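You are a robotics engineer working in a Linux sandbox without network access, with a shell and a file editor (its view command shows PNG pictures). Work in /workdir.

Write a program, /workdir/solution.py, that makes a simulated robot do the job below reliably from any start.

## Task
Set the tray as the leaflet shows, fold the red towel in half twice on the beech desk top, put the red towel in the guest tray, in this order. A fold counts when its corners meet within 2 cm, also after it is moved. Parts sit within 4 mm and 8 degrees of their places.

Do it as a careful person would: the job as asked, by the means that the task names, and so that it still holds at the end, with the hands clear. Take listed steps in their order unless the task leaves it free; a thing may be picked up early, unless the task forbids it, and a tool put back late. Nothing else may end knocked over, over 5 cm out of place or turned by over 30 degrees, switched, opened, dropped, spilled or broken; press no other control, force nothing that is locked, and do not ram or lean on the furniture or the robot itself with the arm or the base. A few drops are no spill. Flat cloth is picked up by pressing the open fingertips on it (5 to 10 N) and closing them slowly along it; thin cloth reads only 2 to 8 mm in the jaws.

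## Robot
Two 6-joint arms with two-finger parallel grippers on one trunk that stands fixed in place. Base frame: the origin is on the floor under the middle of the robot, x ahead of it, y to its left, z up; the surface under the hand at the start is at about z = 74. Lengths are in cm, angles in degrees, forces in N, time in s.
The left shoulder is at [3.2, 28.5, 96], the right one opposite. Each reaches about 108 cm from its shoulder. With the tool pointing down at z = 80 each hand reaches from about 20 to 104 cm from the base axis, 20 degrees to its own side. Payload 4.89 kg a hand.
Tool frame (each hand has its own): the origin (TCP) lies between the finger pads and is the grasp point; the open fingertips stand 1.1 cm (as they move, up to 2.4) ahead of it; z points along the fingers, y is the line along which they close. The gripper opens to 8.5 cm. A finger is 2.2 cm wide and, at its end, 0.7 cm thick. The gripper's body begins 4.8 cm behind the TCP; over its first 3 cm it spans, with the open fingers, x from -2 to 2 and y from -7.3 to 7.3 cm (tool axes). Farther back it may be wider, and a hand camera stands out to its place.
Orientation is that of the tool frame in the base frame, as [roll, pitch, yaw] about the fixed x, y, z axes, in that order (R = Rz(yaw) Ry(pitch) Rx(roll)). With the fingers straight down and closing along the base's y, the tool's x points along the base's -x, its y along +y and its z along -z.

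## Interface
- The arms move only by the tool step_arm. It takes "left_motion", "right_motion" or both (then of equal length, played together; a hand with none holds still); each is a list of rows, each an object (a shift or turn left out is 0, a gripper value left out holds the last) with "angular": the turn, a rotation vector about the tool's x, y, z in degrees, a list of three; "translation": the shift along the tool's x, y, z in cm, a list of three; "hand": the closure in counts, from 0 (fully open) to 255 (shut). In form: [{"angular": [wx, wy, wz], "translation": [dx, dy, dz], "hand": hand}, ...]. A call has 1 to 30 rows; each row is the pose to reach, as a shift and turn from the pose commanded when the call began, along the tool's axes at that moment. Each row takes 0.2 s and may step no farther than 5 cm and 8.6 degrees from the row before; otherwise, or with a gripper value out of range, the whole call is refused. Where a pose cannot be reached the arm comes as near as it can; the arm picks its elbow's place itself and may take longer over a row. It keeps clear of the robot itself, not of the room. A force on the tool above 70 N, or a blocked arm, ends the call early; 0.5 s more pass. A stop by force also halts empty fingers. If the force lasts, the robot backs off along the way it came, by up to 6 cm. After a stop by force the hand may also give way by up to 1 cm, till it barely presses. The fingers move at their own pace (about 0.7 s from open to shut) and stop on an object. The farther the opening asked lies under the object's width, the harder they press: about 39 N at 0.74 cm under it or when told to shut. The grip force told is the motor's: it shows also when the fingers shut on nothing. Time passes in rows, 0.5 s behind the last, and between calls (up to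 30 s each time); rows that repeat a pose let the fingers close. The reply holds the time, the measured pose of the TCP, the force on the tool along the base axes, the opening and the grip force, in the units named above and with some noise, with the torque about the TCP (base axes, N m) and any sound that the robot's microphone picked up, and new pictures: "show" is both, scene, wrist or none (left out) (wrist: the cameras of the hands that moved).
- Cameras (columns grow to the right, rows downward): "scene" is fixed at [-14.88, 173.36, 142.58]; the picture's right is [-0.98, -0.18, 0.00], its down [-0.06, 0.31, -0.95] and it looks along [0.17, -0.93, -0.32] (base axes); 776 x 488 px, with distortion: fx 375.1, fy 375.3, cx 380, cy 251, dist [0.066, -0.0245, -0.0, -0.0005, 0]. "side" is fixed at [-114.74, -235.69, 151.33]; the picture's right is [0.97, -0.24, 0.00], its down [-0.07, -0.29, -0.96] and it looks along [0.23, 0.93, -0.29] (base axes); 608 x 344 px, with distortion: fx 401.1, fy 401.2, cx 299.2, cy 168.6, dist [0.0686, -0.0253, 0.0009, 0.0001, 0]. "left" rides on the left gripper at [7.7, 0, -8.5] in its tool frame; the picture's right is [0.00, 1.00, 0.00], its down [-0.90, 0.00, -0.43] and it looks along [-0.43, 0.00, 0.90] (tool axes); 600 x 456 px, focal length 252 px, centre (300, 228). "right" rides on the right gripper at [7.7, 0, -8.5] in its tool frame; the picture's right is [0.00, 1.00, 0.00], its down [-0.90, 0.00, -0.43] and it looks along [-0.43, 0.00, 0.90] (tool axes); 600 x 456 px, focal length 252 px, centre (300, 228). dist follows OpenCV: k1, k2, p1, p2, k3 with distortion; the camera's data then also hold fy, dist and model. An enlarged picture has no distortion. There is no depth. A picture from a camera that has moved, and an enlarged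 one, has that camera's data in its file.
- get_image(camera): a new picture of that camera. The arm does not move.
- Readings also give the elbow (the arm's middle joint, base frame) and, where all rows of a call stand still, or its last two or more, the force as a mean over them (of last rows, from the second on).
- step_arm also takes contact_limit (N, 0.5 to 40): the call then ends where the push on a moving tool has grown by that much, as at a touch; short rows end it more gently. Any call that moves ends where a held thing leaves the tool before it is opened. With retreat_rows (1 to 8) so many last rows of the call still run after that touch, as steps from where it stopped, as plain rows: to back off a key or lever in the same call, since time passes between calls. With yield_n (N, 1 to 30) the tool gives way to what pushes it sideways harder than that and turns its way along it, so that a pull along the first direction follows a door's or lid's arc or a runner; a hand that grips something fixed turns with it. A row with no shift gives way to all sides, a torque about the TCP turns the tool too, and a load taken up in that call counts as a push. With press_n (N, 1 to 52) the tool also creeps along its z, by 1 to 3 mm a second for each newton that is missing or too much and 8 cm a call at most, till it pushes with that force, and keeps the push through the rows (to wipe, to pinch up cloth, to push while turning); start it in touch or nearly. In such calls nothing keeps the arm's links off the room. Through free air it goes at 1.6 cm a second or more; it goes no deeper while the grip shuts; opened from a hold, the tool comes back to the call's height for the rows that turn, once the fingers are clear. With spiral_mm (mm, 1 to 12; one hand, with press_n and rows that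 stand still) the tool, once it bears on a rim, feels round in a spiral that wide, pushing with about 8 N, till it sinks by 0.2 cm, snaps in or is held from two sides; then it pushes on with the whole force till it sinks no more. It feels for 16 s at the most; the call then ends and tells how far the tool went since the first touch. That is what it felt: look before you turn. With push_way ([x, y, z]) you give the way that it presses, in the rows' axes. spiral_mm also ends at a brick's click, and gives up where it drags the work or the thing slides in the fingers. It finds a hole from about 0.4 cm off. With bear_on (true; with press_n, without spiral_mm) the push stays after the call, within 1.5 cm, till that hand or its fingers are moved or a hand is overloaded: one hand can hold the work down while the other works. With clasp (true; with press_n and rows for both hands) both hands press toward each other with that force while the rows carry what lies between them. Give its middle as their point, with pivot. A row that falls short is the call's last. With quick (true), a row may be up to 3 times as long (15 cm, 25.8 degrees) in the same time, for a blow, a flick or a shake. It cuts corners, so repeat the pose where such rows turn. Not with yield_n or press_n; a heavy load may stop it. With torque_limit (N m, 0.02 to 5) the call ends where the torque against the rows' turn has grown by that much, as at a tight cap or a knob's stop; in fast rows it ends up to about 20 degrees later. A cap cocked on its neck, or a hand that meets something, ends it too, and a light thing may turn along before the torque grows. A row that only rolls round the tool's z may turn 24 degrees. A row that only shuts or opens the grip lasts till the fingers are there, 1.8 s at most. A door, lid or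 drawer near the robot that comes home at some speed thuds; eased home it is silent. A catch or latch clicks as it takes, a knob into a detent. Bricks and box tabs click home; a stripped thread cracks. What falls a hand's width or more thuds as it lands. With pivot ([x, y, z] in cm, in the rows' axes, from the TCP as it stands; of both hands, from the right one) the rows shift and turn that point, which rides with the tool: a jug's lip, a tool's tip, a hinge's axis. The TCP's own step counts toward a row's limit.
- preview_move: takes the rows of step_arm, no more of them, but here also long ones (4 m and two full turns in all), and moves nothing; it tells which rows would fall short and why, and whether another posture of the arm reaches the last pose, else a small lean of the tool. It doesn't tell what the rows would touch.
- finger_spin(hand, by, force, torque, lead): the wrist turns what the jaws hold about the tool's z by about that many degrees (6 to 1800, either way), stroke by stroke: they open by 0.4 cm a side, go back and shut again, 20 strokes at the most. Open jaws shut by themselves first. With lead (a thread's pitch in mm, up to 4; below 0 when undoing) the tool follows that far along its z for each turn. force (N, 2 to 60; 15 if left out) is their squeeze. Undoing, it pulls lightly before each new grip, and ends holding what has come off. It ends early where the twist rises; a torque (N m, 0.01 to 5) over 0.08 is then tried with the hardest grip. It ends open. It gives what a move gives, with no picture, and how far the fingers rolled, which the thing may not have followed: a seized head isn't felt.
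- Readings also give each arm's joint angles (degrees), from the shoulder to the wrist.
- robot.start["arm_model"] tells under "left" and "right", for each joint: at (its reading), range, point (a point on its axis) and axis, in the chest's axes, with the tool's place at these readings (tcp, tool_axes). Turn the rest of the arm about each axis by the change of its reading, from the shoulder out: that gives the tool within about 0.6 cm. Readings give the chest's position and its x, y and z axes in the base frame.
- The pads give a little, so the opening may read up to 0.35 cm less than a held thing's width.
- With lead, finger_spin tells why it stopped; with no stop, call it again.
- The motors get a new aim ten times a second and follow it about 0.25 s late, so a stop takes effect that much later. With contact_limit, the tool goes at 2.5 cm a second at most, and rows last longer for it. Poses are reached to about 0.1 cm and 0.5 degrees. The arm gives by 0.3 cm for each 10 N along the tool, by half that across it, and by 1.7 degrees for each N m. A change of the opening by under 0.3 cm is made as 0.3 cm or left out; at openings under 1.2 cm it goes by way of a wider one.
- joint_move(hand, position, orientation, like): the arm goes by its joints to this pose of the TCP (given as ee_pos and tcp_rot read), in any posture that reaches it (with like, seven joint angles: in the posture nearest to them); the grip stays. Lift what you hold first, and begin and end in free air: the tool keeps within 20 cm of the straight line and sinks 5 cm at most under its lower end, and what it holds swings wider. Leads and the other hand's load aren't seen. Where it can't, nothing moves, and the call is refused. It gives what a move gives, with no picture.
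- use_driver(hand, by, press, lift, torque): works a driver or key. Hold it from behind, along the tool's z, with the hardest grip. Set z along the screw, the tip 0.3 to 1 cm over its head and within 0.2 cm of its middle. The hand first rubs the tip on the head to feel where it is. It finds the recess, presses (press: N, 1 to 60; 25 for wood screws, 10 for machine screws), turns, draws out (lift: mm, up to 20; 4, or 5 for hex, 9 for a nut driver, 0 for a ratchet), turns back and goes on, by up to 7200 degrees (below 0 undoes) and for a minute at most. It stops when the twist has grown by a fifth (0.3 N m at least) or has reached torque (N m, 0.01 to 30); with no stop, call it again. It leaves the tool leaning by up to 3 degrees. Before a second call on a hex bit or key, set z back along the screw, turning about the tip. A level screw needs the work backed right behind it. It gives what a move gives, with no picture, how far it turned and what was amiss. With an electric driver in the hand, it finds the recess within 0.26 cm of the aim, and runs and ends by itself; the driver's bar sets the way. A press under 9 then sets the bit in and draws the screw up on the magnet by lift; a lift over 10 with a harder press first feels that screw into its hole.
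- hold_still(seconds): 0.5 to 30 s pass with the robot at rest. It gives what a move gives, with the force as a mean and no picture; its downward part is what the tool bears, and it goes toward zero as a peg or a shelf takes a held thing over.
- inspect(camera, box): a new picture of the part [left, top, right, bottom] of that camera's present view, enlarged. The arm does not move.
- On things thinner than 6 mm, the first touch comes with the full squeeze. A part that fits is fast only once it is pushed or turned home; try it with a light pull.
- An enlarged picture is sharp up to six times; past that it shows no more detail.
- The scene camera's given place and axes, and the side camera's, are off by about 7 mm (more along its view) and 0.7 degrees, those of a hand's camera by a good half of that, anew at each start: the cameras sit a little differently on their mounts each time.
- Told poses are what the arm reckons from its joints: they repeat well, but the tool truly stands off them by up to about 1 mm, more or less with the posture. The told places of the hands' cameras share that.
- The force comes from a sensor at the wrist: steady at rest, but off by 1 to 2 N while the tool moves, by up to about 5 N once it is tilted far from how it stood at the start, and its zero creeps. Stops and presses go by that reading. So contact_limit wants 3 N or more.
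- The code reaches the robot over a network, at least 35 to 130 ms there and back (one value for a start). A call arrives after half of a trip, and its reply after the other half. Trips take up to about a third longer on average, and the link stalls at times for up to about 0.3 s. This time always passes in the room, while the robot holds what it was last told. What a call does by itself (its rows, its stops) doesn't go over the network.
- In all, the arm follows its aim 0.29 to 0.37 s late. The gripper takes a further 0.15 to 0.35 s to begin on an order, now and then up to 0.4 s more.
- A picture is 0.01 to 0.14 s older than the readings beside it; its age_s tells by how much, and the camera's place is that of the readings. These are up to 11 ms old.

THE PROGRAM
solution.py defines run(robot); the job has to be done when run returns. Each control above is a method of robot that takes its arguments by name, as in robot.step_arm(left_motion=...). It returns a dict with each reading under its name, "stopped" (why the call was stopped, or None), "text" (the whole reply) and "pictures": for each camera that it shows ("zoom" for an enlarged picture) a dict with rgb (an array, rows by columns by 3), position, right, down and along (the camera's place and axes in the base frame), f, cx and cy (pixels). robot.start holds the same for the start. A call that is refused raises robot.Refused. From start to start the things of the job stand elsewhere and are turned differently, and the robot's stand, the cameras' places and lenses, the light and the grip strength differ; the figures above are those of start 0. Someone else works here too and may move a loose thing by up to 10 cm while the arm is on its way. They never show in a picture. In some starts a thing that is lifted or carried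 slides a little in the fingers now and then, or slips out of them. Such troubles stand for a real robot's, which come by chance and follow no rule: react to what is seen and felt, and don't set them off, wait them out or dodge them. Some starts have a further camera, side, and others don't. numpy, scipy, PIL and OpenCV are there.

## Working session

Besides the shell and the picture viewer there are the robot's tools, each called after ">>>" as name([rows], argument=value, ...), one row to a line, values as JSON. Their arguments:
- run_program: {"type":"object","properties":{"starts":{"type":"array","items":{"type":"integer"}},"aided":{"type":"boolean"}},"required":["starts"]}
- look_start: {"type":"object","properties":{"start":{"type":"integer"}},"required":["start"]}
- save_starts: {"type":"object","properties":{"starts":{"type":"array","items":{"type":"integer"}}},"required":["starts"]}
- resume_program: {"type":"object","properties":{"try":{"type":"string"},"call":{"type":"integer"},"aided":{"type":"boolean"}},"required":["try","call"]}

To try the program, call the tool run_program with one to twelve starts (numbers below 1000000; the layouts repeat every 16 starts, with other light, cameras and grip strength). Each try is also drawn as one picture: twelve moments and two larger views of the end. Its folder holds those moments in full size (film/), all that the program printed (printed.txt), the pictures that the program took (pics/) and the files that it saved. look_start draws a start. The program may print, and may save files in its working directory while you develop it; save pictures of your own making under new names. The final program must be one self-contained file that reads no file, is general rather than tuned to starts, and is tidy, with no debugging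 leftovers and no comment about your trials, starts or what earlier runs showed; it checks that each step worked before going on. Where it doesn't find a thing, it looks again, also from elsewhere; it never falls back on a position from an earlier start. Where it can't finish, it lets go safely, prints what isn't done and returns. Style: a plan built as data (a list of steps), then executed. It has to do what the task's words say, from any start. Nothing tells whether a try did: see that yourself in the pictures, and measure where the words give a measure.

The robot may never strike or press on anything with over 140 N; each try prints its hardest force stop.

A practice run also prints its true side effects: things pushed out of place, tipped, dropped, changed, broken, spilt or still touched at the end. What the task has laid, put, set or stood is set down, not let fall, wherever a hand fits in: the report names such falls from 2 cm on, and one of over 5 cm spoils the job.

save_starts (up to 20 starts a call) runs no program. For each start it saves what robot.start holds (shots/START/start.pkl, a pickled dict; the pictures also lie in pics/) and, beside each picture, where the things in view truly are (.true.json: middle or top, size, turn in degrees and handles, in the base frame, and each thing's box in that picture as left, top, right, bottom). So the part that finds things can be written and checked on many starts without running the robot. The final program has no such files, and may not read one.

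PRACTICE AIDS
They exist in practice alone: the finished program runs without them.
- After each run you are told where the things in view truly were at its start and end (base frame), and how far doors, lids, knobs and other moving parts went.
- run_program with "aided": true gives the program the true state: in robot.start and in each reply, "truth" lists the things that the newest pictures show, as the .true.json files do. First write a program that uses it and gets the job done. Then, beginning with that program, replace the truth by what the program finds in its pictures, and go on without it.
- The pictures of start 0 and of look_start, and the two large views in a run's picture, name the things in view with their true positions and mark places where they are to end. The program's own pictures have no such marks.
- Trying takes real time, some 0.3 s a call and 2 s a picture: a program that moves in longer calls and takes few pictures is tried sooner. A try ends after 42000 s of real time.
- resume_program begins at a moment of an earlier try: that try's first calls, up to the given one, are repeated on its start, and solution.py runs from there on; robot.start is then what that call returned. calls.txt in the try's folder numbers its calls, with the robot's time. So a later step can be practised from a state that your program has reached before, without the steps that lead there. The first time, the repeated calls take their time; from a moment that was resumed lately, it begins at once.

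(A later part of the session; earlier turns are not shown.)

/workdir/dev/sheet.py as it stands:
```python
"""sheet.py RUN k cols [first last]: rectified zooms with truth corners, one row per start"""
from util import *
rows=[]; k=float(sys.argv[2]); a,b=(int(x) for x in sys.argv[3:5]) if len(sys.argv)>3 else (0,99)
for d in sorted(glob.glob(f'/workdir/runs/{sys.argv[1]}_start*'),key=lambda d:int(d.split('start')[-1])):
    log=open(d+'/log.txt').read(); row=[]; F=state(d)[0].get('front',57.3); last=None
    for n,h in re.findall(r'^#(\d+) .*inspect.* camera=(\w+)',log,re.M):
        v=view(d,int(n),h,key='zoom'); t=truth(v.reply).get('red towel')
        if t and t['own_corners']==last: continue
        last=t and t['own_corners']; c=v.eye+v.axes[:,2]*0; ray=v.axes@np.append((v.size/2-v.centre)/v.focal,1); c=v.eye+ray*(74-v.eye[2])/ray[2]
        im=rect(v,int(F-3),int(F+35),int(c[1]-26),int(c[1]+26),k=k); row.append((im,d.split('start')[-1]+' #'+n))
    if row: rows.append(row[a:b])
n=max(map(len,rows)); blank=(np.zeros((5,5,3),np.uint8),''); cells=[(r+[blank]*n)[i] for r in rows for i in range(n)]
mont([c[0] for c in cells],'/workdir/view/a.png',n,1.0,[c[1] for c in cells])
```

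>>> run_program(starts=[48,49,50,51,54,63], aided=true)

```text
start 48: the program crashed; ended at 66 s after 21 calls; force stops 0; side effects: none; picture: runs/015_start48/film.png
truly, at the start (base frame, cm): clay cup middle [91.3, -10.9, 77.6], turned -79.0 degrees; tea strainer middle [79.3, -21.7, 76.4], turned -9.0 degrees; clay lid middle [60.8, -13.8, 75.5], turned -113.0 degrees; sugar pot middle [68.9, -14.8, 76.8], turned -89.0 degrees; red towel middle [72.8, 24.9, 75.5], its own corners [[66.2, 23.9, 74.1], [69.5, 15.1, 74.1], [86.0, 35.8, 74.1], [71.0, 42.4, 74.1]], 42% lying open; beech desk top top [87.8, -6.0, 74.0], turned -90.0 degrees; guest tray top [74.0, -40.5, 74.5], turned -90.0 degrees; guest tray middle [79.6, -40.5, 75.0], turned -90.0 degrees
truly, at the end (base frame, cm): clay cup middle [91.3, -10.8, 77.6], turned -79.0 degrees; tea strainer middle [79.3, -21.7, 76.4], turned -9.0 degrees; clay lid middle [60.8, -13.8, 75.5], turned -113.0 degrees; sugar pot middle [68.9, -14.8, 76.8], turned -89.0 degrees; red towel middle [72.8, 24.9, 75.5], its own corners [[66.2, 23.9, 74.1], [69.5, 15.1, 74.1], [86.0, 35.8, 74.1], [71.0, 42.4, 74.1]], 42% lying open; beech desk top top [87.8, -6.0, 74.0], turned -90.0 degrees; guest tray top [74.0, -40.5, 74.5], turned -90.0 degrees; guest tray middle [79.6, -40.5, 75.0], turned -90.0 degrees
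once more: the right hand was stopped: stopped in row 3 (right hand): the held thing left the tool; the commanded pose is now the measured one
Traceback (most recent call last):
  File "solution.py", line 831, in set_part
    place(bench, seat, hold)
    ~~~~~^^^^^^^^^^^^^^^^^^^
  File "solution.py", line 776, in place
    bench.go("right", shifted(arms.pose("right"), z=height - start[2]), step=3.0)
    ~~~~~~~~^^^^^^^^^^^^^^^^^^^^^^^^^^^^^^^^^^^^^^^^^^^^^^^^^^^^^^^^^^^^^^^^^^^^^
  File "solution.py", line 497, in go
    raise Trouble(f"the {hand} hand was stopped: {self.arms.halt}")
<run_path>.Trouble: the right hand was stopped: stopped in row 3 (right hand): the held thing left the tool; the commanded pose is now the measured one

During handling of the above exception, another exception occurred:

Traceback (most recent call last):
  File "solution.py", line 1339, in run
    for seat in SEATS: set_part(bench,seat)
                       ~~~~~~~~^^^^^^^^^^^^
  File "solution.py", line 841, in set_part
    find_again(bench, part)
    ~~~~~~~~~~^^^^^^^^^^^^^
  File "solution.py", line 687, in find_again
    raise Trouble(f"the {part.name} is not to be found")
<run_path>.Trouble: the clay cup is not to be found

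start 49: the program ran to its end; ended at 477 s after 166 calls; force stops 0; side effects: none; picture: runs/015_start49/film.png
truly, at the start (base frame, cm): clay cup middle [71.5, -27.1, 77.6], turned 155.0 degrees; tea strainer middle [82.7, -26.6, 76.4], turned -173.0 degrees; clay lid middle [64.7, -17.9, 75.5], turned 22.0 degrees; sugar pot middle [87.7, -17.8, 76.8], turned -62.0 degrees; red towel middle [80.9, 11.9, 75.8], its own corners [[72.4, 11.2, 75.2], [78.4, 2.6, 74.1], [93.9, 21.8, 74.1], [77.5, 28.7, 74.1]], 42% lying open; beech desk top top [87.8, -11.0, 74.0], turned -90.0 degrees; guest tray top [74.0, -45.5, 74.5], turned -90.0 degrees; guest tray middle [79.6, -45.5, 75.0], turned -90.0 degrees
truly, at the end (base frame, cm): clay cup middle [92.1, -50.0, 78.1], turned 156.0 degrees; tea strainer middle [92.0, -50.1, 80.1], turned -173.0 degrees; clay lid middle [92.0, -50.2, 83.4], turned 21.0 degrees; sugar pot middle [92.1, -40.5, 77.3], turned -56.0 degrees; red towel middle [69.2, 1.6, 74.5], its own corners [[81.9, -3.8, 74.9], [62.9, -21.4, 75.1], [84.1, 9.3, 75.4], [60.8, 20.6, 74.1]], 52% lying open; beech desk top top [87.8, -11.0, 74.0], turned -90.0 degrees; guest tray top [74.0, -45.5, 74.5], turned -90.0 degrees; guest tray middle [79.6, -45.5, 75.0], turned -90.0 degrees; guest tray leaflet middle [106.9, -3.0, 87.3], turned -95.0 degrees
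FAILED the towel does not lie flat

start 50: the program ran to its end; ended at 348 s after 135 calls; force stops 0; side effects: gt towel is still touched; picture: runs/015_start50/film.png
truly, at the start (base frame, cm): clay cup middle [92.0, -15.7, 77.6], turned 84.0 degrees; tea strainer middle [73.7, -0.6, 76.4], turned 70.0 degrees; clay lid middle [74.0, -18.0, 75.5], turned 50.0 degrees; sugar pot middle [88.1, -7.7, 76.8], turned 123.0 degrees; red towel middle [75.7, 28.5, 75.7], its own corners [[67.7, 24.5, 74.1], [75.7, 18.7, 74.1], [79.2, 41.4, 74.1], [66.3, 33.5, 74.1]], 32% lying open; beech desk top top [87.8, -1.0, 74.0], turned -90.0 degrees; guest tray top [74.0, -35.5, 74.5], turned -90.0 degrees; guest tray middle [79.6, -35.5, 75.0], turned -90.0 degrees
truly, at the end (base frame, cm): clay cup middle [92.1, -39.9, 78.1], turned 96.0 degrees; tea strainer middle [92.1, -40.0, 80.1], turned 79.0 degrees; clay lid middle [92.2, -40.0, 83.4], turned 52.0 degrees; sugar pot middle [92.0, -30.5, 77.3], turned 128.0 degrees; red towel middle [74.2, 3.3, 74.5], its own corners [[62.7, -16.3, 77.9], [87.8, -16.0, 74.1], [86.6, 22.3, 75.8], [60.1, 22.3, 74.2]], 92% lying open; beech desk top top [87.8, -1.0, 74.0], turned -90.0 degrees; guest tray top [74.0, -35.5, 74.5], turned -90.0 degrees; guest tray middle [79.6, -35.5, 75.0], turned -90.0 degrees
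once more: the right hand was stopped: stopped in row 5 (right hand): the held thing left the tool; the commanded pose is now the measured one
once more: the clay cup is not where it was
FAILED the towel is not in the left hand

start 51: the program ran to its end; ended at 364 s after 135 calls; force stops 0; side effects: none; picture: runs/015_start51/film.png
truly, at the start (base frame, cm): clay cup middle [82.2, -17.9, 77.6], turned -1.0 degrees; tea strainer middle [72.3, -5.4, 76.4], turned -6.0 degrees; clay lid middle [65.8, -24.4, 75.5], turned 88.0 degrees; sugar pot middle [87.5, -24.9, 76.8], turned 178.0 degrees; red towel middle [78.2, 27.7, 75.8], its own corners [[70.7, 29.1, 74.1], [73.6, 19.3, 74.1], [90.2, 36.5, 74.1], [80.0, 42.7, 74.2]], 33% lying open; beech desk top top [87.8, -6.0, 74.0], turned -90.0 degrees; guest tray top [74.0, -40.5, 74.5], turned -90.0 degrees; guest tray middle [79.6, -40.5, 75.0], turned -90.0 degrees; guest tray leaflet middle [104.3, 5.0, 87.3], turned -82.0 degrees
truly, at the end (base frame, cm): clay cup middle [92.1, -45.1, 78.1], turned -6.0 degrees; tea strainer middle [92.1, -45.1, 80.1], turned -5.0 degrees; clay lid middle [92.2, -45.1, 83.4], turned 88.0 degrees; sugar pot middle [92.0, -35.5, 77.3], turned -171.0 degrees; red towel middle [74.1, -38.9, 75.1], its own corners [[66.6, -31.0, 74.6], [67.3, -30.9, 74.8], [64.9, -32.2, 75.4], [62.8, -34.5, 74.6]], 27% lying open; beech desk top top [87.8, -6.0, 74.0], turned -90.0 degrees; guest tray top [74.0, -40.5, 74.5], turned -90.0 degrees; guest tray middle [79.6, -40.5, 75.0], turned -90.0 degrees
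FAILED the towel does not lie within the tray

start 54: the program crashed; ended at 69 s after 22 calls; force stops 0; side effects: none; picture: runs/015_start54/film.png
truly, at the start (base frame, cm): clay cup middle [89.5, -15.3, 77.6], turned 175.0 degrees; tea strainer middle [89.2, -4.9, 76.4], turned 32.0 degrees; clay lid middle [69.2, -18.0, 75.5], turned -125.0 degrees; sugar pot middle [79.1, -23.5, 76.8], turned -153.0 degrees; red towel middle [81.5, 23.8, 75.7], its own corners [[74.1, 16.3, 74.1], [84.9, 15.6, 74.1], [86.3, 40.2, 74.1], [69.9, 29.2, 74.1]], 37% lying open; beech desk top top [92.8, -6.0, 74.0], turned -90.0 degrees; guest tray top [79.0, -40.5, 74.5], turned -90.0 degrees; guest tray middle [84.6, -40.5, 75.0], turned -90.0 degrees
truly, at the end (base frame, cm): clay cup middle [93.6, -33.8, 78.0], turned -177.0 degrees; tea strainer middle [89.2, -4.9, 76.4], turned 32.0 degrees; clay lid middle [69.2, -18.0, 75.5], turned -125.0 degrees; sugar pot middle [79.1, -23.5, 76.8], turned -153.0 degrees; red towel middle [81.5, 23.8, 75.7], its own corners [[74.1, 16.3, 74.1], [84.9, 15.6, 74.1], [86.3, 40.2, 74.1], [69.9, 29.2, 74.1]], 37% lying open; beech desk top top [92.8, -6.0, 74.0], turned -90.0 degrees; guest tray top [79.0, -40.6, 74.5], turned -90.0 degrees; guest tray middle [84.6, -40.6, 75.0], turned -90.0 degrees
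once more: the right hand was stopped: stopped in row 8 (right hand): the held thing left the tool; the commanded pose is now the measured one
Traceback (most recent call last):
  File "solution.py", line 831, in set_part
    place(bench, seat, hold)
    ~~~~~^^^^^^^^^^^^^^^^^^^
  File "solution.py", line 779, in place
    sight_base(bench, seat, hold, height)
    ~~~~~~~~~~^^^^^^^^^^^^^^^^^^^^^^^^^^^
  File "solution.py", line 761, in sight_base
    bench.go("right", pose, step=3.0, show="wrist")
    ~~~~~~~~^^^^^^^^^^^^^^^^^^^^^^^^^^^^^^^^^^^^^^^
  File "solution.py", line 497, in go
    raise Trouble(f"the {hand} hand was stopped: {self.arms.halt}")
<run_path>.Trouble: the right hand was stopped: stopped in row 8 (right hand): the held thing left the tool; the commanded pose is now the measured one

During handling of the above exception, another exception occurred:

Traceback (most recent call last):
  File "solution.py", line 1339, in run
    for seat in SEATS: set_part(bench,seat)
                       ~~~~~~~~^^^^^^^^^^^^
  File "solution.py", line 841, in set_part
    find_again(bench, part)
    ~~~~~~~~~~^^^^^^^^^^^^^
  File "solution.py", line 687, in find_again
    raise Trouble(f"the {part.name} is not to be found")
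<run_path>.Trouble: the clay cup is not to be found

start 63: the program ran to its end; ended at 363 s after 138 calls; force stops 0; side effects: none; picture: runs/015_start63/film.png
truly, at the start (base frame, cm): clay cup middle [91.0, -3.0, 77.6], turned -171.0 degrees; tea strainer middle [77.9, -11.0, 76.4], turned -62.0 degrees; clay lid middle [81.6, 0.2, 75.5], turned 166.0 degrees; sugar pot middle [86.2, -14.9, 76.8], turned 110.0 degrees; red towel middle [87.2, 31.9, 75.6], its own corners [[81.0, 31.4, 74.8], [84.6, 22.3, 74.1], [100.3, 44.0, 74.1], [87.1, 48.8, 74.1]], 37% lying open; beech desk top top [92.8, 4.0, 74.0], turned -90.0 degrees; guest tray top [79.0, -30.5, 74.5], turned -90.0 degrees; guest tray middle [84.6, -30.5, 75.0], turned -90.0 degrees
truly, at the end (base frame, cm): clay cup middle [97.1, -35.1, 78.1], turned -171.0 degrees; tea strainer middle [97.2, -35.1, 80.1], turned -61.0 degrees; clay lid middle [97.3, -35.2, 83.4], turned 165.0 degrees; sugar pot middle [97.0, -25.5, 77.3], turned 96.0 degrees; red towel middle [78.6, -28.6, 75.1], its own corners [[69.1, -23.7, 75.1], [69.1, -21.3, 74.7], [69.1, -23.9, 76.0], [69.5, -22.6, 74.6]], 26% lying open; beech desk top top [92.8, 4.0, 74.0], turned -90.0 degrees; guest tray top [79.0, -30.5, 74.5], turned -90.0 degrees; guest tray middle [84.6, -30.5, 75.0], turned -90.0 degrees
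FAILED the towel does not lie within the tray
```

```bash
cd /workdir; for s in 48 54 50; do echo == $s; grep -v towel runs/015_start$s/log.txt | sed -n '/^front/,$p' | head -24 | cut -c1-250; done
```

```text
== 48
front 57.25 2.3 7.0 4.5 4.5
#13 140s step_arm t=50.5 | r13 [91.0, -10.72, 84.81] [180.0, 4.9, -180.0] F[-0.2, -0.2, -0.2] o8.51 show=wrist
   sight clay cup [ 91.23 -10.86  74.  ] was [ 91.24 -10.82  74.  ] share 0.83 score 0.80
#14 144s step_arm t=51.7 | r2 [91.1, -10.84, 84.84] [180.0, 5.0, -180.0] F[0.1, 0.3, -0.1] o8.51 
#15 151s step_arm t=54.3 | r2 [91.12, -10.84, 80.04] [180.0, 5.0, -180.0] F[0.4, 0.6, 0.8] o8.51 contact_limit=6.0 show=wrist
   between [-0.04 -0.02  0.  ] share 0.62
#16 156s step_arm t=56.0 | r2 [91.12, -10.85, 80.06] [180.0, 5.0, -180.0] F[0.1, 0.0, 0.7] o5.68 
#17 161s step_arm t=57.4 | r3 [91.09, -10.85, 83.37] [180.0, 5.0, -180.0] F[1.0, 0.0, 2.0] o5.00  STOP stopped in row 3 (right hand): the held thing left the tool; the comma
#18 164s step_arm t=58.6 | r3 [91.07, -10.86, 90.97] [180.0, 5.1, -180.0] F[0.7, 0.0, 0.3] o8.51 
#19 170s step_arm t=60.7 | r7 [77.98, -24.99, 105.99] [179.9, 0.1, 180.0] F[0.6, 0.4, -0.3] o8.51 show=wrist
   find_again clay cup [ 88.5  -12.25  74.  ] share 0.25 score 0.77
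#20 176s step_arm t=62.8 | r6 [74.01, -3.99, 105.95] [179.9, -0.2, -160.3] F[0.1, 0.3, 0.1] o8.51 show=wrist
   find_again clay cup [ 88.75 -10.5   74.  ] share 0.29 score 0.52
#21 183s step_arm t=65.9 | r11 [70.04, -45.01, 106.03] [179.7, 0.0, 160.0] F[0.5, 0.1, 0.1] o8.51 show=wrist
   find_again clay cup [ 89.  -12.5  74. ] share 0.29 score 0.44
== 54
front 62.25 2.3 7.5 4.5 8.0
#13 149s step_arm t=50.7 | r12 [89.41, -15.23, 84.79] [-180.0, 5.2, 150.3] F[0.4, 0.2, 0.2] o8.51 show=wrist
   sight clay cup [ 89.5  -15.38  74.02] was [ 89.54 -15.38  74.02] share 0.83 score 0.84
#14 152s step_arm t=51.9 | r2 [89.37, -15.27, 84.79] [-180.0, 5.2, 150.3] F[0.2, -0.2, 0.4] o8.51 
#15 159s step_arm t=54.5 | r2 [89.36, -15.3, 80.0] [180.0, 5.2, 149.8] F[0.3, -0.8, 0.2] o8.51 contact_limit=6.0 show=wrist
   between [ 0.06 -0.04  0.  ] share 0.69
#16 163s step_arm t=56.5 | r2 [89.36, -15.3, 80.02] [180.0, 5.2, 149.8] F[0.2, -0.7, 0.2] o5.81 
#17 168s step_arm t=57.8 | r3 [89.35, -15.28, 83.23] [180.0, 5.2, 149.8] F[0.0, -0.2, -1.7] o5.81 
#18 177s step_arm t=60.5 | r9 [95.07, -36.05, 83.47] [179.7, 4.7, 177.8] F[0.1, -0.6, 1.9] o5.02 show=wrist STOP stopped in row 8 (right hand): the held thing left the tool; the comma
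#19 181s step_arm t=61.9 | r3 [95.09, -35.96, 90.98] [179.7, 4.8, 177.7] F[0.3, -0.4, -1.3] o8.51 
#20 187s step_arm t=64.0 | r7 [77.97, -24.9, 105.89] [-179.8, 0.1, 179.8] F[0.7, 0.0, -0.4] o8.51 show=wrist
   find_again clay cup [ 91.5  -32.25  74.02] share 0.32 score 0.64
#21 193s step_arm t=66.0 | r6 [74.05, -3.93, 105.95] [180.0, 0.1, -159.9] F[0.0, -0.6, -0.4] o8.51 show=wrist
   find_again clay cup [ 91.75 -34.5   74.02] share 0.29 score 0.47
#22 201s step_arm t=69.3 | r11 [69.99, -44.96, 106.03] [179.7, -0.2, 160.0] F[-0.3, 0.8, -0.2] o8.51 show=wrist
   find_again clay cup [ 91.75 -34.25  74.02] share 0.31 score 0.46
== 50
front 57.25 2.3 8.0 3.5 6.0
#13 146s step_arm t=50.3 | r12 [91.91, -15.76, 84.68] [-179.9, 0.0, 170.2] F[0.2, -0.4, 0.6] o8.51 show=wrist
   sight clay cup [ 91.93 -15.72  73.98] was [ 91.95 -15.77  73.98] share 0.85 score 0.86
#14 149s step_arm t=51.4 | r2 [91.94, -15.69, 84.73] [-179.9, 0.0, 170.2] F[-0.3, -0.4, 0.9] o8.51 
#15 156s step_arm t=54.0 | r2 [91.91, -15.73, 79.9] [-179.9, 0.0, 170.2] F[0.6, 0.3, 0.4] o8.51 contact_limit=6.0 show=wrist
   between [ 0.02 -0.02  0.  ] share 0.81
#16 163s step_arm t=56.2 | r2 [91.91, -15.73, 79.92] [-179.9, 0.0, 169.7] F[0.3, 0.0, 0.7] o5.78 
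#17 167s step_arm t=57.5 | r3 [91.98, -15.72, 83.16] [-179.9, 0.0, 169.7] F[0.3, 0.0, -0.4] o5.78 
#18 173s step_arm t=59.1 | r7 [90.86, -28.64, 83.07] [179.8, 0.1, 177.8] F[0.3, 0.5, -0.2] o5.02 show=wrist STOP stopped in row 5 (right hand): the held thing left the tool; the comma
#19 176s step_arm t=60.4 | r3 [90.84, -28.62, 91.04] [179.8, 0.1, 177.7] F[0.4, 0.3, 0.3] o8.51 
#20 181s step_arm t=62.3 | r6 [77.97, -24.99, 105.96] [-179.8, -0.2, 179.7] F[1.2, -0.1, -0.5] o8.51 show=wrist
   find_again clay cup [ 91.25 -21.5   73.98] share 0.44 score 0.71
#21 187s step_arm t=64.4 | r6 [73.98, -3.95, 106.07] [-179.9, 0.1, -159.9] F[0.7, 0.2, -0.3] o8.51 show=wrist
   find_again clay cup [ 91.25 -21.75  73.98] share 0.55 score 0.65
#22 195s step_arm t=67.1 | r9 [91.27, -21.77, 84.75] [180.0, 0.1, -179.8] F[0.9, -0.4, 0.2] o8.51 show=wrist
   sight clay cup [ 91.47 -21.49  73.98] was [ 91.25 -21.75  73.98] share 0.81 score 0.84
#23 198s step_arm t=68.3 | r2 [91.44, -21.44, 84.77] [180.0, 0.1, -179.8] F[0.4, 0.0, 0.0] o8.51 
#24 204s step_arm t=70.9 | r2 [91.47, -21.46, 80.02] [180.0, 0.1, -179.8] F[0.7, -0.1, 0.5] o8.51 contact_limit=6.0 show=wrist
   between [-0.02  0.01  0.  ] share 0.70
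#25 210s step_arm t=72.8 | r2 [91.47, -21.46, 80.02] [179.9, 0.2, 179.7] F[1.1, -0.2, 1.0] o5.81 
#26 214s step_arm t=74.2 | r3 [91.45, -21.48, 83.19] [180.0, 0.1, 179.7] F[0.4, -0.4, -1.1] o5.81 
#27 221s step_arm t=75.8 | r5 [90.47, -32.6, 83.16] [180.0, 0.2, 179.7] F[0.8, 0.7, -0.3] o5.81 show=wrist
   held clay cup [ 0.05 -0.01  0.    0.    0.  ] 0.58 [-0.05 -0.01  0.04 -0.49  0.  ] 0.59
   sight large ring [ 92.   -40.06  74.48] was [ 91.98 -40.07  74.48] share 0.57 score 0.28
```

```bash
cd /workdir/dev && sed -i "s/        if t and t\['own_corners'\]==last: continue/        if t and t['own_corners']==last: continue/; s/^    rows.append(row\[a:b\])/    if row: rows.append(row[a:b])/" sheet.py && python3 sheet.py 015 5 1 9; for s in 49 50 51 63; do echo == $s; sed -n '/TRAY DONE/,$p' ../runs/015_start$s/log.txt | grep -E "STEP|flat\?|folded|stretched|pinched|FAILED" | sed 's/np.float32//g; s/^ *//' | cut -c1-140 | tr '\n' '|'; echo; done
```

```text
== 49
STEP spread|flat? share 0.44 [82.3 13.4] [27.6 17.7] 72.1 3.2 [(101, (0.18)), (128, (0.26)), (109, (0.56)), (135, (0.2)), (146, (0.46)), (114, (0.58))]|pinched [0.24]|pinched [0.29]|stretched to 43.208652740421144|flat? share 0.57 [72.  3.] [24.6 22.9] 46.9 12.1 [(60, (0.39)), (57, (0.36)), (57, (0.36)), (99, (0.61)), (101, (0.6))]|pinched [0.2]|pinched [0.24]|stretched to 43.92259327066772|flat? share 0.58 [71.5  1.5] [25.6 22.5] 50.3 11.6 [(53, (0.47)), (60, (0.31)), (119, (0.64)), (98, (0.61))]|pinched [4.05, 4.16]|stretched to 37.99570612931879|flat? share 0.58 [71.5  1.6] [25.7 22.2] 52.0 11.4 [(53, (0.44)), (58, (0.43)), (104, (0.6)), (97, (0.6))]|pinched [0.33, 1.17]|stretched to 32.75504512344955|flat? share 0.88 [74.3  2.7] [35.7 25.8] 87.9 2.2 [(94, (0.64)), (107, (0.6)), (76, (0.46)), (71, (0.36))]|pinched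 [0.48, 0.2]|stretched to 31.068510689564306|flat? share 0.85 [71.6  3.5] [34.  26.2] 89.9 1.8 [(103, (0.61)), (84, (0.54)), (96, (0.61)), (87, (0.54))]|pinched [0.44, 0.29]|stretched to 28.94014274815074|flat? share 0.80 [70.9  2.4] [32.3 26.2] 90.1 1.8 [(153, (0.64)), (81, (0.39)), (73, (0.28)), (137, (0.59)), (103, (0.63))]|pinched [0.44]|pinched [0.29]|stretched to 43.115765673985415|FAILED the towel does not lie flat|
== 50
STEP spread|flat? share 0.34 [76.2 30.3] [24.4 17.6] 45.5 1.0 [(105, (0.32)), (128, (0.19)), (131, (0.18)), (130, (0.19)), (135, (0.43)), (115, (0.4))]|pinched [0.34]|pinched [0.23]|stretched to 41.64296373070343|flat? share 0.54 [72.4  4.3] [24.3 19.4] 53.9 13.7 [(47, (0.52)), (79, (0.15)), (113, (0.52)), (91, (0.52))]|pinched [0.34, 0.15]|stretched to 35.400802182485066|flat? share 0.94 [74.   3.3] [37.3 26.3] 90.7 1.4 [(100, (0.62)), (107, (0.63)), (82, (0.28)), (81, (0.28)), (96, (0.6))]|pinched [0.0, 0.23]|FAILED the towel is not in the left hand|
== 51
STEP spread|flat? share 0.34 [79.6 29.3] [22.9 18.6] 4.7 3.6 [(103, (0.19)), (115, (0.03)), (113, (0.22)), (92, (0.55))]|pinched [0.26]|pinched [0.23]|stretched to 43.37572889455064|flat? share 0.59 [70.6  0.1] [25.7 19.3] 123.1 12.4 [(83, (0.31)), (94, (0.6)), (137, (0.51)), (105, (0.64))]|pinched [0.36, 0.2]|stretched to 33.112606779304514|flat? share 0.94 [75.3  1.2] [37.6 26.5] 92.0 1.2 [(98, (0.63)), (130, (0.61)), (90, (0.58)), (60, (0.33))]|pinched [0.26, 0.23]|stretched to 33.80152849952996|flat? share 0.89 [71.7  4.2] [38.5 24.1] 94.3 3.1 [(93, (0.55)), (93, (0.56)), (88, (0.46)), (122, (0.52)), (98, (0.64))]|STEP fold_once|pinched [0.23, 0.4]|stretched to 22.138618456416673|folded? share 0.504 [73.   1.6] [27.3 19.5] 90.2 1.0|STEP fold_twice|pinched [1.16, 0.43]|stretched to 16.48610714727333|folded?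 share 0.281 [ 74.3 -15.5] [19.5 15.5] 1.0 0.9|STEP stow_towel|pinched [0.4]|folded? share 0.307 [ 73.9 -38.5] [21.5 15.2] -4.4 1.3|FAILED the towel does not lie within the tray|
== 63
STEP spread|flat? share 0.38 [89.  33.5] [26.3 16.2] 70.0 1.4 [(128, (0.18)), (122, (0.24)), (135, (0.22)), (110, (0.34)), (90, (0.47))]|pinched [0.21]|pinched [0.24]|stretched to 43.95871942190336|flat? share 0.54 [78.2  4.5] [23.8 19.6] 54.1 13.8 [(62, (0.23)), (50, (0.38)), (98, (0.54)), (96, (0.53))]|pinched [0.24, 0.24]|stretched to 33.36243143397379|flat? share 0.93 [78.4  4.6] [37.2 26. ] 90.4 1.4 [(96, (0.59)), (101, (0.59)), (88, (0.5)), (72, (0.24))]|pinched [0.21, 0.27]|stretched to 34.65737618281943|flat? share 0.94 [77.2  5.3] [38.1 25.6] 92.6 1.6 [(82, (0.47)), (151, (0.52)), (81, (0.21)), (90, (0.5)), (98, (0.55))]|STEP fold_once|pinched [0.33, 0.21]|stretched to 24.201475151431847|folded? share 0.489 [78.4  4.1] [26.9 19. ] 92.4 0.6|STEP fold_twice|pinched [0.36, 0.39]|stretched to 16.39196192178937|folded? share 0.272 [78.4 -5.1] [19.4 14.9] 5.1 0.7|STEP stow_towel|pinched [0.24]|folded? share 0.283 [ 79.1 -28.5] [19.  15.7] 10.5 2.3|FAILED the towel does not lie within the tray|
```

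View /workdir/view/a.png

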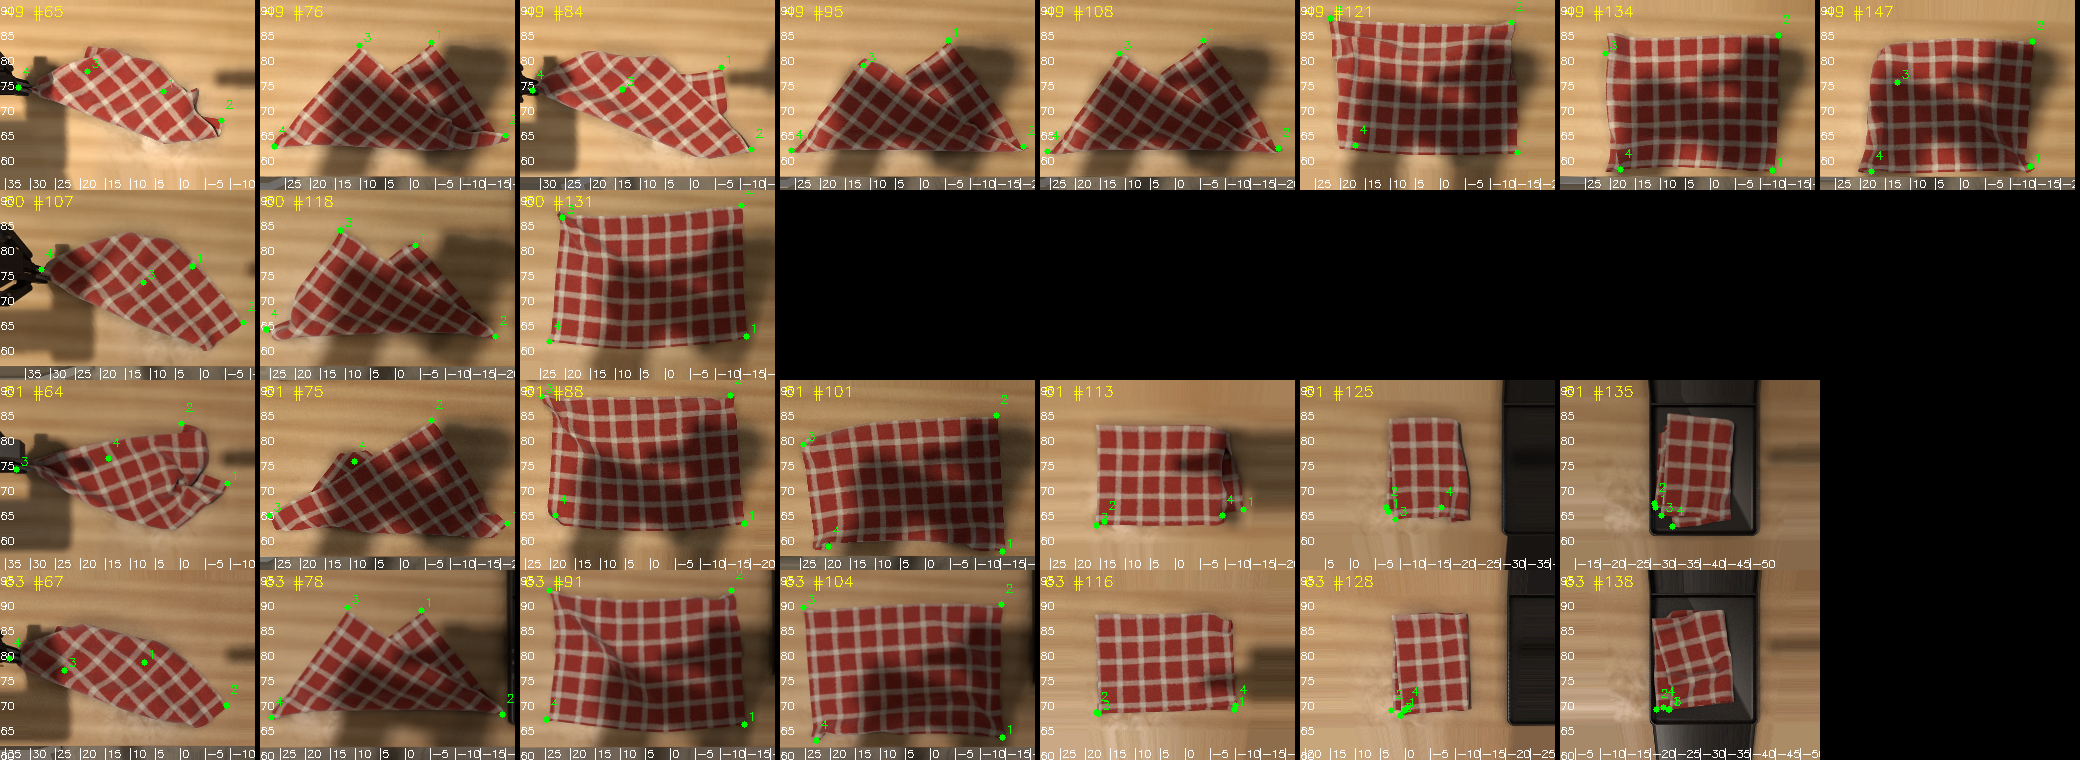

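```bash
cd /workdir && f() { sed 's/step_arm //; s/\[-\?1[78][0-9]\.[0-9], /[/g; s/ show=wrist//' | cut -c1-${1:-210}; }; grep -B7 "pinched \[4.05" runs/015_start49/log.txt | grep -v "pinch at" | f 330 | tail -5; echo; grep -B8 "pinched \[0.0," runs/015_start50/log.txt | f; echo; sed -n '/STEP fold_once/,$p' runs/015_start63/log.txt | grep -E "towel|STEP|pinch|stretch" | f 140; echo;  sed -n '/STEP fold_once/,$p' runs/015_start51/log.txt | grep -E "towel|STEP|pinch|stretch" | f 140
```

```text
#97 1553s t=273.1 | l5 [77.28, 10.64, 76.03] [-0.2, -157.6] F[-1.7, 0.4, 5.1] o6.05 | r5 [63.32, -18.2, 76.03] [0.1, 69.3] F[0.5, -0.2, 0.6] o6.05 press_n=7.0
#98 1565s t=275.2 | l6 [77.32, 10.67, 76.41] [0.4, -157.6] F[-0.6, 0.4, 1.3] o4.05 | r6 [63.3, -18.19, 76.21] [0.1, 69.3] F[0.5, 0.1, 0.5] o4.16 press_n=7.0 STOP stopped in row 2 (right hand): the held thing left the tool; the comma
#99 1573s t=276.6 | l3 [77.31, 10.62, 79.32] [0.4, -157.6] F[-0.6, 0.0, -0.7] o4.05 | r3 [63.31, -18.19, 79.23] [0.0, 69.3] F[-0.1, 0.2, 0.2] o4.16
      towel [[84.0, -5.7, 74.1], [62.3, -20.6, 75.8], [81.2, 11.1, 74.1], [61.7, 25.5, 75.2]] 0.57 77.1
   pinched [4.05, 4.16]

   flat? share 0.94 [74.   3.3] [37.3 26.3] 90.7 1.4 [(100, np.float32(0.62)), (107, np.float32(0.63)), (82, np.float32(0.28)), (81, np.float32(0.28)), (96, np.float32(0.6))]
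#132 1688s t=331.7 | l11 [63.52, 21.36, 77.4] [0.0, 123.2] F[0.0, 0.0, 1.1] o4.64 | r11 [64.31, -14.1, 77.29] [-0.1, -125.0] F[0.8, -0.1, 0.4] o4.60
   pinch at left [63.5 21.3] changed 0.00
   pinch at right [ 64.3 -14.1] changed 0.00
#133 1698s t=333.6 | l5 [63.52, 21.34, 76.54] [0.0, 123.2] F[0.0, -0.1, 1.6] o4.64 | r5 [64.34, -14.11, 76.31] [0.0, -125.0] F[0.2, -0.8, 6.0] o4.60 press_n=7.0
#134 1802s t=345.7 | l4 [63.54, 21.25, 76.54] [0.0, 123.2] F[1.4, -0.2, 6.6] o0.00 | r4 [64.36, -14.03, 76.57] [0.3, -125.0] F[-1.2, 1.8, 6.6] o0.49 press_n=7.0
#135 1828s t=347.6 | l3 [63.48, 21.32, 79.15] [-0.2, 123.2] F[0.9, 0.6, 0.6] o0.00 | r3 [64.32, -14.02, 79.24] [0.2, -125.1] F[1.3, -0.2, 0.1] o0.23
      towel [[62.7, -16.3, 77.9], [87.8, -16.0, 74.1], [86.6, 22.3, 75.8], [60.1, 22.3, 74.2]] 0.92 78.4
   pinched [0.0, 0.23]

STEP fold_once
   pinch at left [88.6  5.5] changed 0.01
   pinch at right [66.   4.7] changed 0.16
      towel [[62.8, -11.6, 74.6], [90.4, -12.2, 74.2], [90.0, 23.1, 74.4], [62.5, 20.5, 74.2]] 0.85 78.9
   pinched [0.33, 0.21]
      towel [[62.7, 6.9, 76.3], [90.1, 5.3, 75.2], [91.1, 5.8, 75.2], [64.1, 7.3, 76.4]] 0.11 94.9
      towel [[63.1, 5.6, 75.3], [90.6, 5.8, 74.9], [90.3, 6.6, 74.9], [63.2, 6.5, 76.2]] 0.07 94.7
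   stretched to 24.201475151431847
      towel [[56.7, -9.4, 75.9], [59.5, 17.8, 75.5], [58.1, 17.8, 75.3], [55.8, -9.0, 76.8]] 0.08 95.1
      towel [[69.8, -10.1, 74.1], [68.5, 17.7, 74.1], [68.3, 17.3, 74.4], [70.7, -10.4, 74.5]] 0.48 76.5
      towel [[69.2, -9.9, 74.1], [68.5, 17.8, 74.1], [68.3, 17.4, 74.6], [70.0, -10.1, 74.8]] 0.5 76.2
STEP fold_twice
   pinch at right [86.3  4.3] changed 0.01
   pinch at left [70.5  3.9] changed 0.06
      towel [[68.8, -5.4, 74.1], [68.5, 15.3, 74.3], [67.7, 13.5, 74.5], [69.6, -5.7, 74.5]] 0.38 80.1
   pinched [0.36, 0.39]
      towel [[68.8, 3.8, 77.0], [68.7, 6.9, 75.3], [67.5, 6.7, 77.6], [69.4, 3.0, 77.3]] 0.11 90.4
      towel [[68.7, 3.6, 76.8], [68.8, 4.8, 74.7], [67.3, 5.6, 77.2], [69.1, 2.8, 77.1]] 0.08 90.3
   stretched to 16.39196192178937
      towel [[69.1, 15.8, 76.3], [69.0, 16.2, 74.2], [67.6, 18.0, 76.6], [69.4, 15.2, 76.7]] 0.09 89.7
      towel [[68.8, -0.6, 74.2], [68.8, 1.8, 74.5], [67.7, -0.3, 74.5], [69.2, -1.0, 74.1]] 0.25 77.8
      towel [[69.0, 0.2, 74.2], [69.0, 2.7, 74.1], [68.0, 0.9, 75.0], [69.4, -0.4, 74.1]] 0.28 76.7
STEP stow_towel
   pinch at right [ 79.  -11.2] changed 0.02
      towel [[67.7, -2.2, 74.2], [67.2, 0.3, 74.1], [66.6, -2.6, 74.9], [68.3, -2.5, 74.1]] 0.24 78.9
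   pinched [0.24]
      towel [[69.3, -23.9, 75.7], [69.2, -21.7, 74.9], [69.8, -24.3, 76.7], [69.5, -22.6, 74.6]] 0.24 78.5
      towel [[69.1, -23.7, 75.1], [69.1, -21.3, 74.7], [69.1, -23.9, 76.0], [69.5, -22.6, 74.6]] 0.26 77.3
FAILED the towel does not lie within the tray

STEP fold_once
      towel [[57.6, -15.4, 74.1], [84.9, -14.3, 74.1], [79.1, 24.4, 74.1], [58.5, 19.3, 75.3]] 0.87 76.4
   pinch at left [82.3  5.2] changed 0.00
   pinch at right [61.3  3.3] changed 0.10
      towel [[57.1, -12.9, 74.1], [84.5, -12.4, 74.1], [83.1, 22.8, 74.3], [58.9, 18.3, 75.4]] 0.81 78.9
   pinched [0.23, 0.4]
      towel [[57.1, 7.1, 77.2], [82.9, 5.4, 75.1], [84.4, 5.9, 75.1], [61.2, 8.6, 78.5]] 0.1 94.9
      towel [[56.5, 5.6, 76.9], [82.9, 4.7, 75.4], [84.4, 5.1, 75.1], [60.5, 7.5, 77.9]] 0.07 94.9
   stretched to 22.138618456416673
      towel [[50.0, -11.9, 77.4], [54.2, 14.1, 75.4], [54.0, 15.6, 75.5], [49.3, -7.9, 78.2]] 0.08 95.2
      towel [[66.2, -13.6, 74.7], [63.7, 14.1, 74.1], [63.0, 15.8, 74.3], [65.2, -9.6, 76.2]] 0.48 76.4
      towel [[66.1, -13.6, 74.3], [63.7, 14.1, 74.1], [63.0, 15.8, 74.4], [65.0, -9.4, 76.1]] 0.49 77.2
STEP fold_twice
   pinch at right [81.1  2.3] changed 0.03
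   pinch at left [64.8  1.2] changed 0.04
      towel [[65.2, -10.2, 74.7], [63.3, 11.3, 74.1], [62.5, 11.0, 74.3], [64.2, -4.4, 76.1]] 0.38 79.6
   pinched [1.16, 0.43]
      towel [[64.8, -0.5, 75.1], [65.1, 0.9, 74.8], [63.7, 0.4, 77.0], [63.9, -1.3, 80.9]] 0.11 90.0
      towel [[64.7, -0.4, 75.0], [65.1, 1.1, 74.8], [63.6, 0.5, 76.8], [63.9, -1.3, 80.8]] 0.1 89.7
   stretched to 16.48610714727333
      towel [[65.4, 5.8, 74.5], [66.1, 6.8, 74.1], [64.5, 6.9, 76.1], [64.7, 5.4, 80.0]] 0.11 88.9
      towel [[66.0, -7.3, 74.1], [66.6, -6.9, 74.2], [64.2, -8.7, 74.1], [66.4, -17.8, 74.1]] 0.23 77.5
      towel [[65.7, -7.6, 74.1], [66.4, -7.2, 74.2], [64.1, -9.1, 74.2], [66.6, -18.2, 74.2]] 0.28 77.1
STEP stow_towel
   pinch at right [ 74.4 -21.5] changed 0.01
      towel [[66.2, -8.2, 74.1], [66.9, -7.8, 74.2], [64.7, -9.3, 74.4], [66.3, -18.6, 74.1]] 0.24 79.9
   pinched [0.4]
      towel [[66.6, -30.9, 74.6], [67.3, -30.7, 74.8], [65.1, -32.2, 75.4], [62.8, -34.5, 74.6]] 0.25 78.6
      towel [[66.6, -31.0, 74.6], [67.3, -30.9, 74.8], [64.9, -32.2, 75.4], [62.8, -34.5, 74.6]] 0.27 77.3
FAILED the towel does not lie within the tray
```

```bash
cd /workdir && sed -n '/STEP fold_twice/,/STEP stow/p' runs/015_start51/log.txt | grep "^#" | sed -E 's/\[[^]]*\] \[[^]]*\] //g; s/step_arm //' | cut -c1-130; sed -n '/STEP fold_once/,/STEP fold_twice/p' runs/015_start63/log.txt | grep "^#" | cut -c1-60 | tail -4; sed -n 113,117p runs/015_start63/calls.txt | cut -c1-100
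```

```text
#114 2017s t=313.5 | l14 F[-0.6, 0.7, 0.3] o8.05 | r14 F[0.4, -0.6, 1.0] o8.05 show=wrist
#115 2036s t=315.4 | l5 F[-1.7, 0.9, 6.0] o8.12 | r5 F[0.2, -1.0, 1.5] o8.05 press_n=7.0
#116 2125s t=321.3 | l8 F[0.0, -0.5, 6.4] o0.49 | r8 F[0.1, -1.7, 8.0] o1.25 press_n=7.0
#117 2146s t=322.6 | l3 F[-1.2, 0.4, 0.0] o0.43 | r3 F[0.5, -0.2, 0.5] o1.16 show=wrist
#118 2175s t=324.6 | l6 F[-0.8, 0.6, -0.2] o0.43 | r6 F[0.5, -0.2, 0.1] o1.16 show=wrist
#119 2193s t=325.9 | l5 F[0.3, 0.7, -0.1] o0.43 | r5 F[-0.4, 0.0, 0.8] o1.09 contact_limit=3.0 show=wrist STOP stopped in row 3 (r
#120 2214s t=327.4 | l4 F[-0.7, 0.1, -0.4] o0.43 | r4 F[0.5, -0.4, 0.4] o1.06 show=wrist
#121 2265s t=330.8 | l13 F[-0.5, 1.7, 7.6] o0.56 | r13 F[0.4, 1.4, 3.9] o0.33 show=wrist
#122 2309s t=333.9 | l2 F[-0.2, 0.5, 0.2] o4.03 | r2 F[0.7, 0.0, 0.8] o3.99 
#123 2325s t=335.7 | l5 F[-1.1, 0.4, -0.2] o4.03 | r5 F[0.4, 0.0, 0.2] o3.99 
#124 2337s t=339.6 | l16 F[0.1, 0.1, -0.3] o8.51 | r16 F[0.9, 0.2, 0.6] o8.51 show=wrist
#125 2339s inspect camera=right box=[240, 69, 450, 229]
#113 1867s step_arm t=304.1 | l2 [86.32, 16.7, 77.1] [-179.7
#114 1875s step_arm t=305.8 | l5 [86.29, 16.64, 86.12] [-179
#115 1885s step_arm t=309.3 | l14 [62.05, 41.95, 101.95] [18
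#116 1886s inspect camera=right box=[213, 101, 412, 252]
113 304.1 s step_arm
114 305.8 s step_arm
115 309.3 s step_arm
116 309.5 s inspect
117 312.8 s step_arm
```

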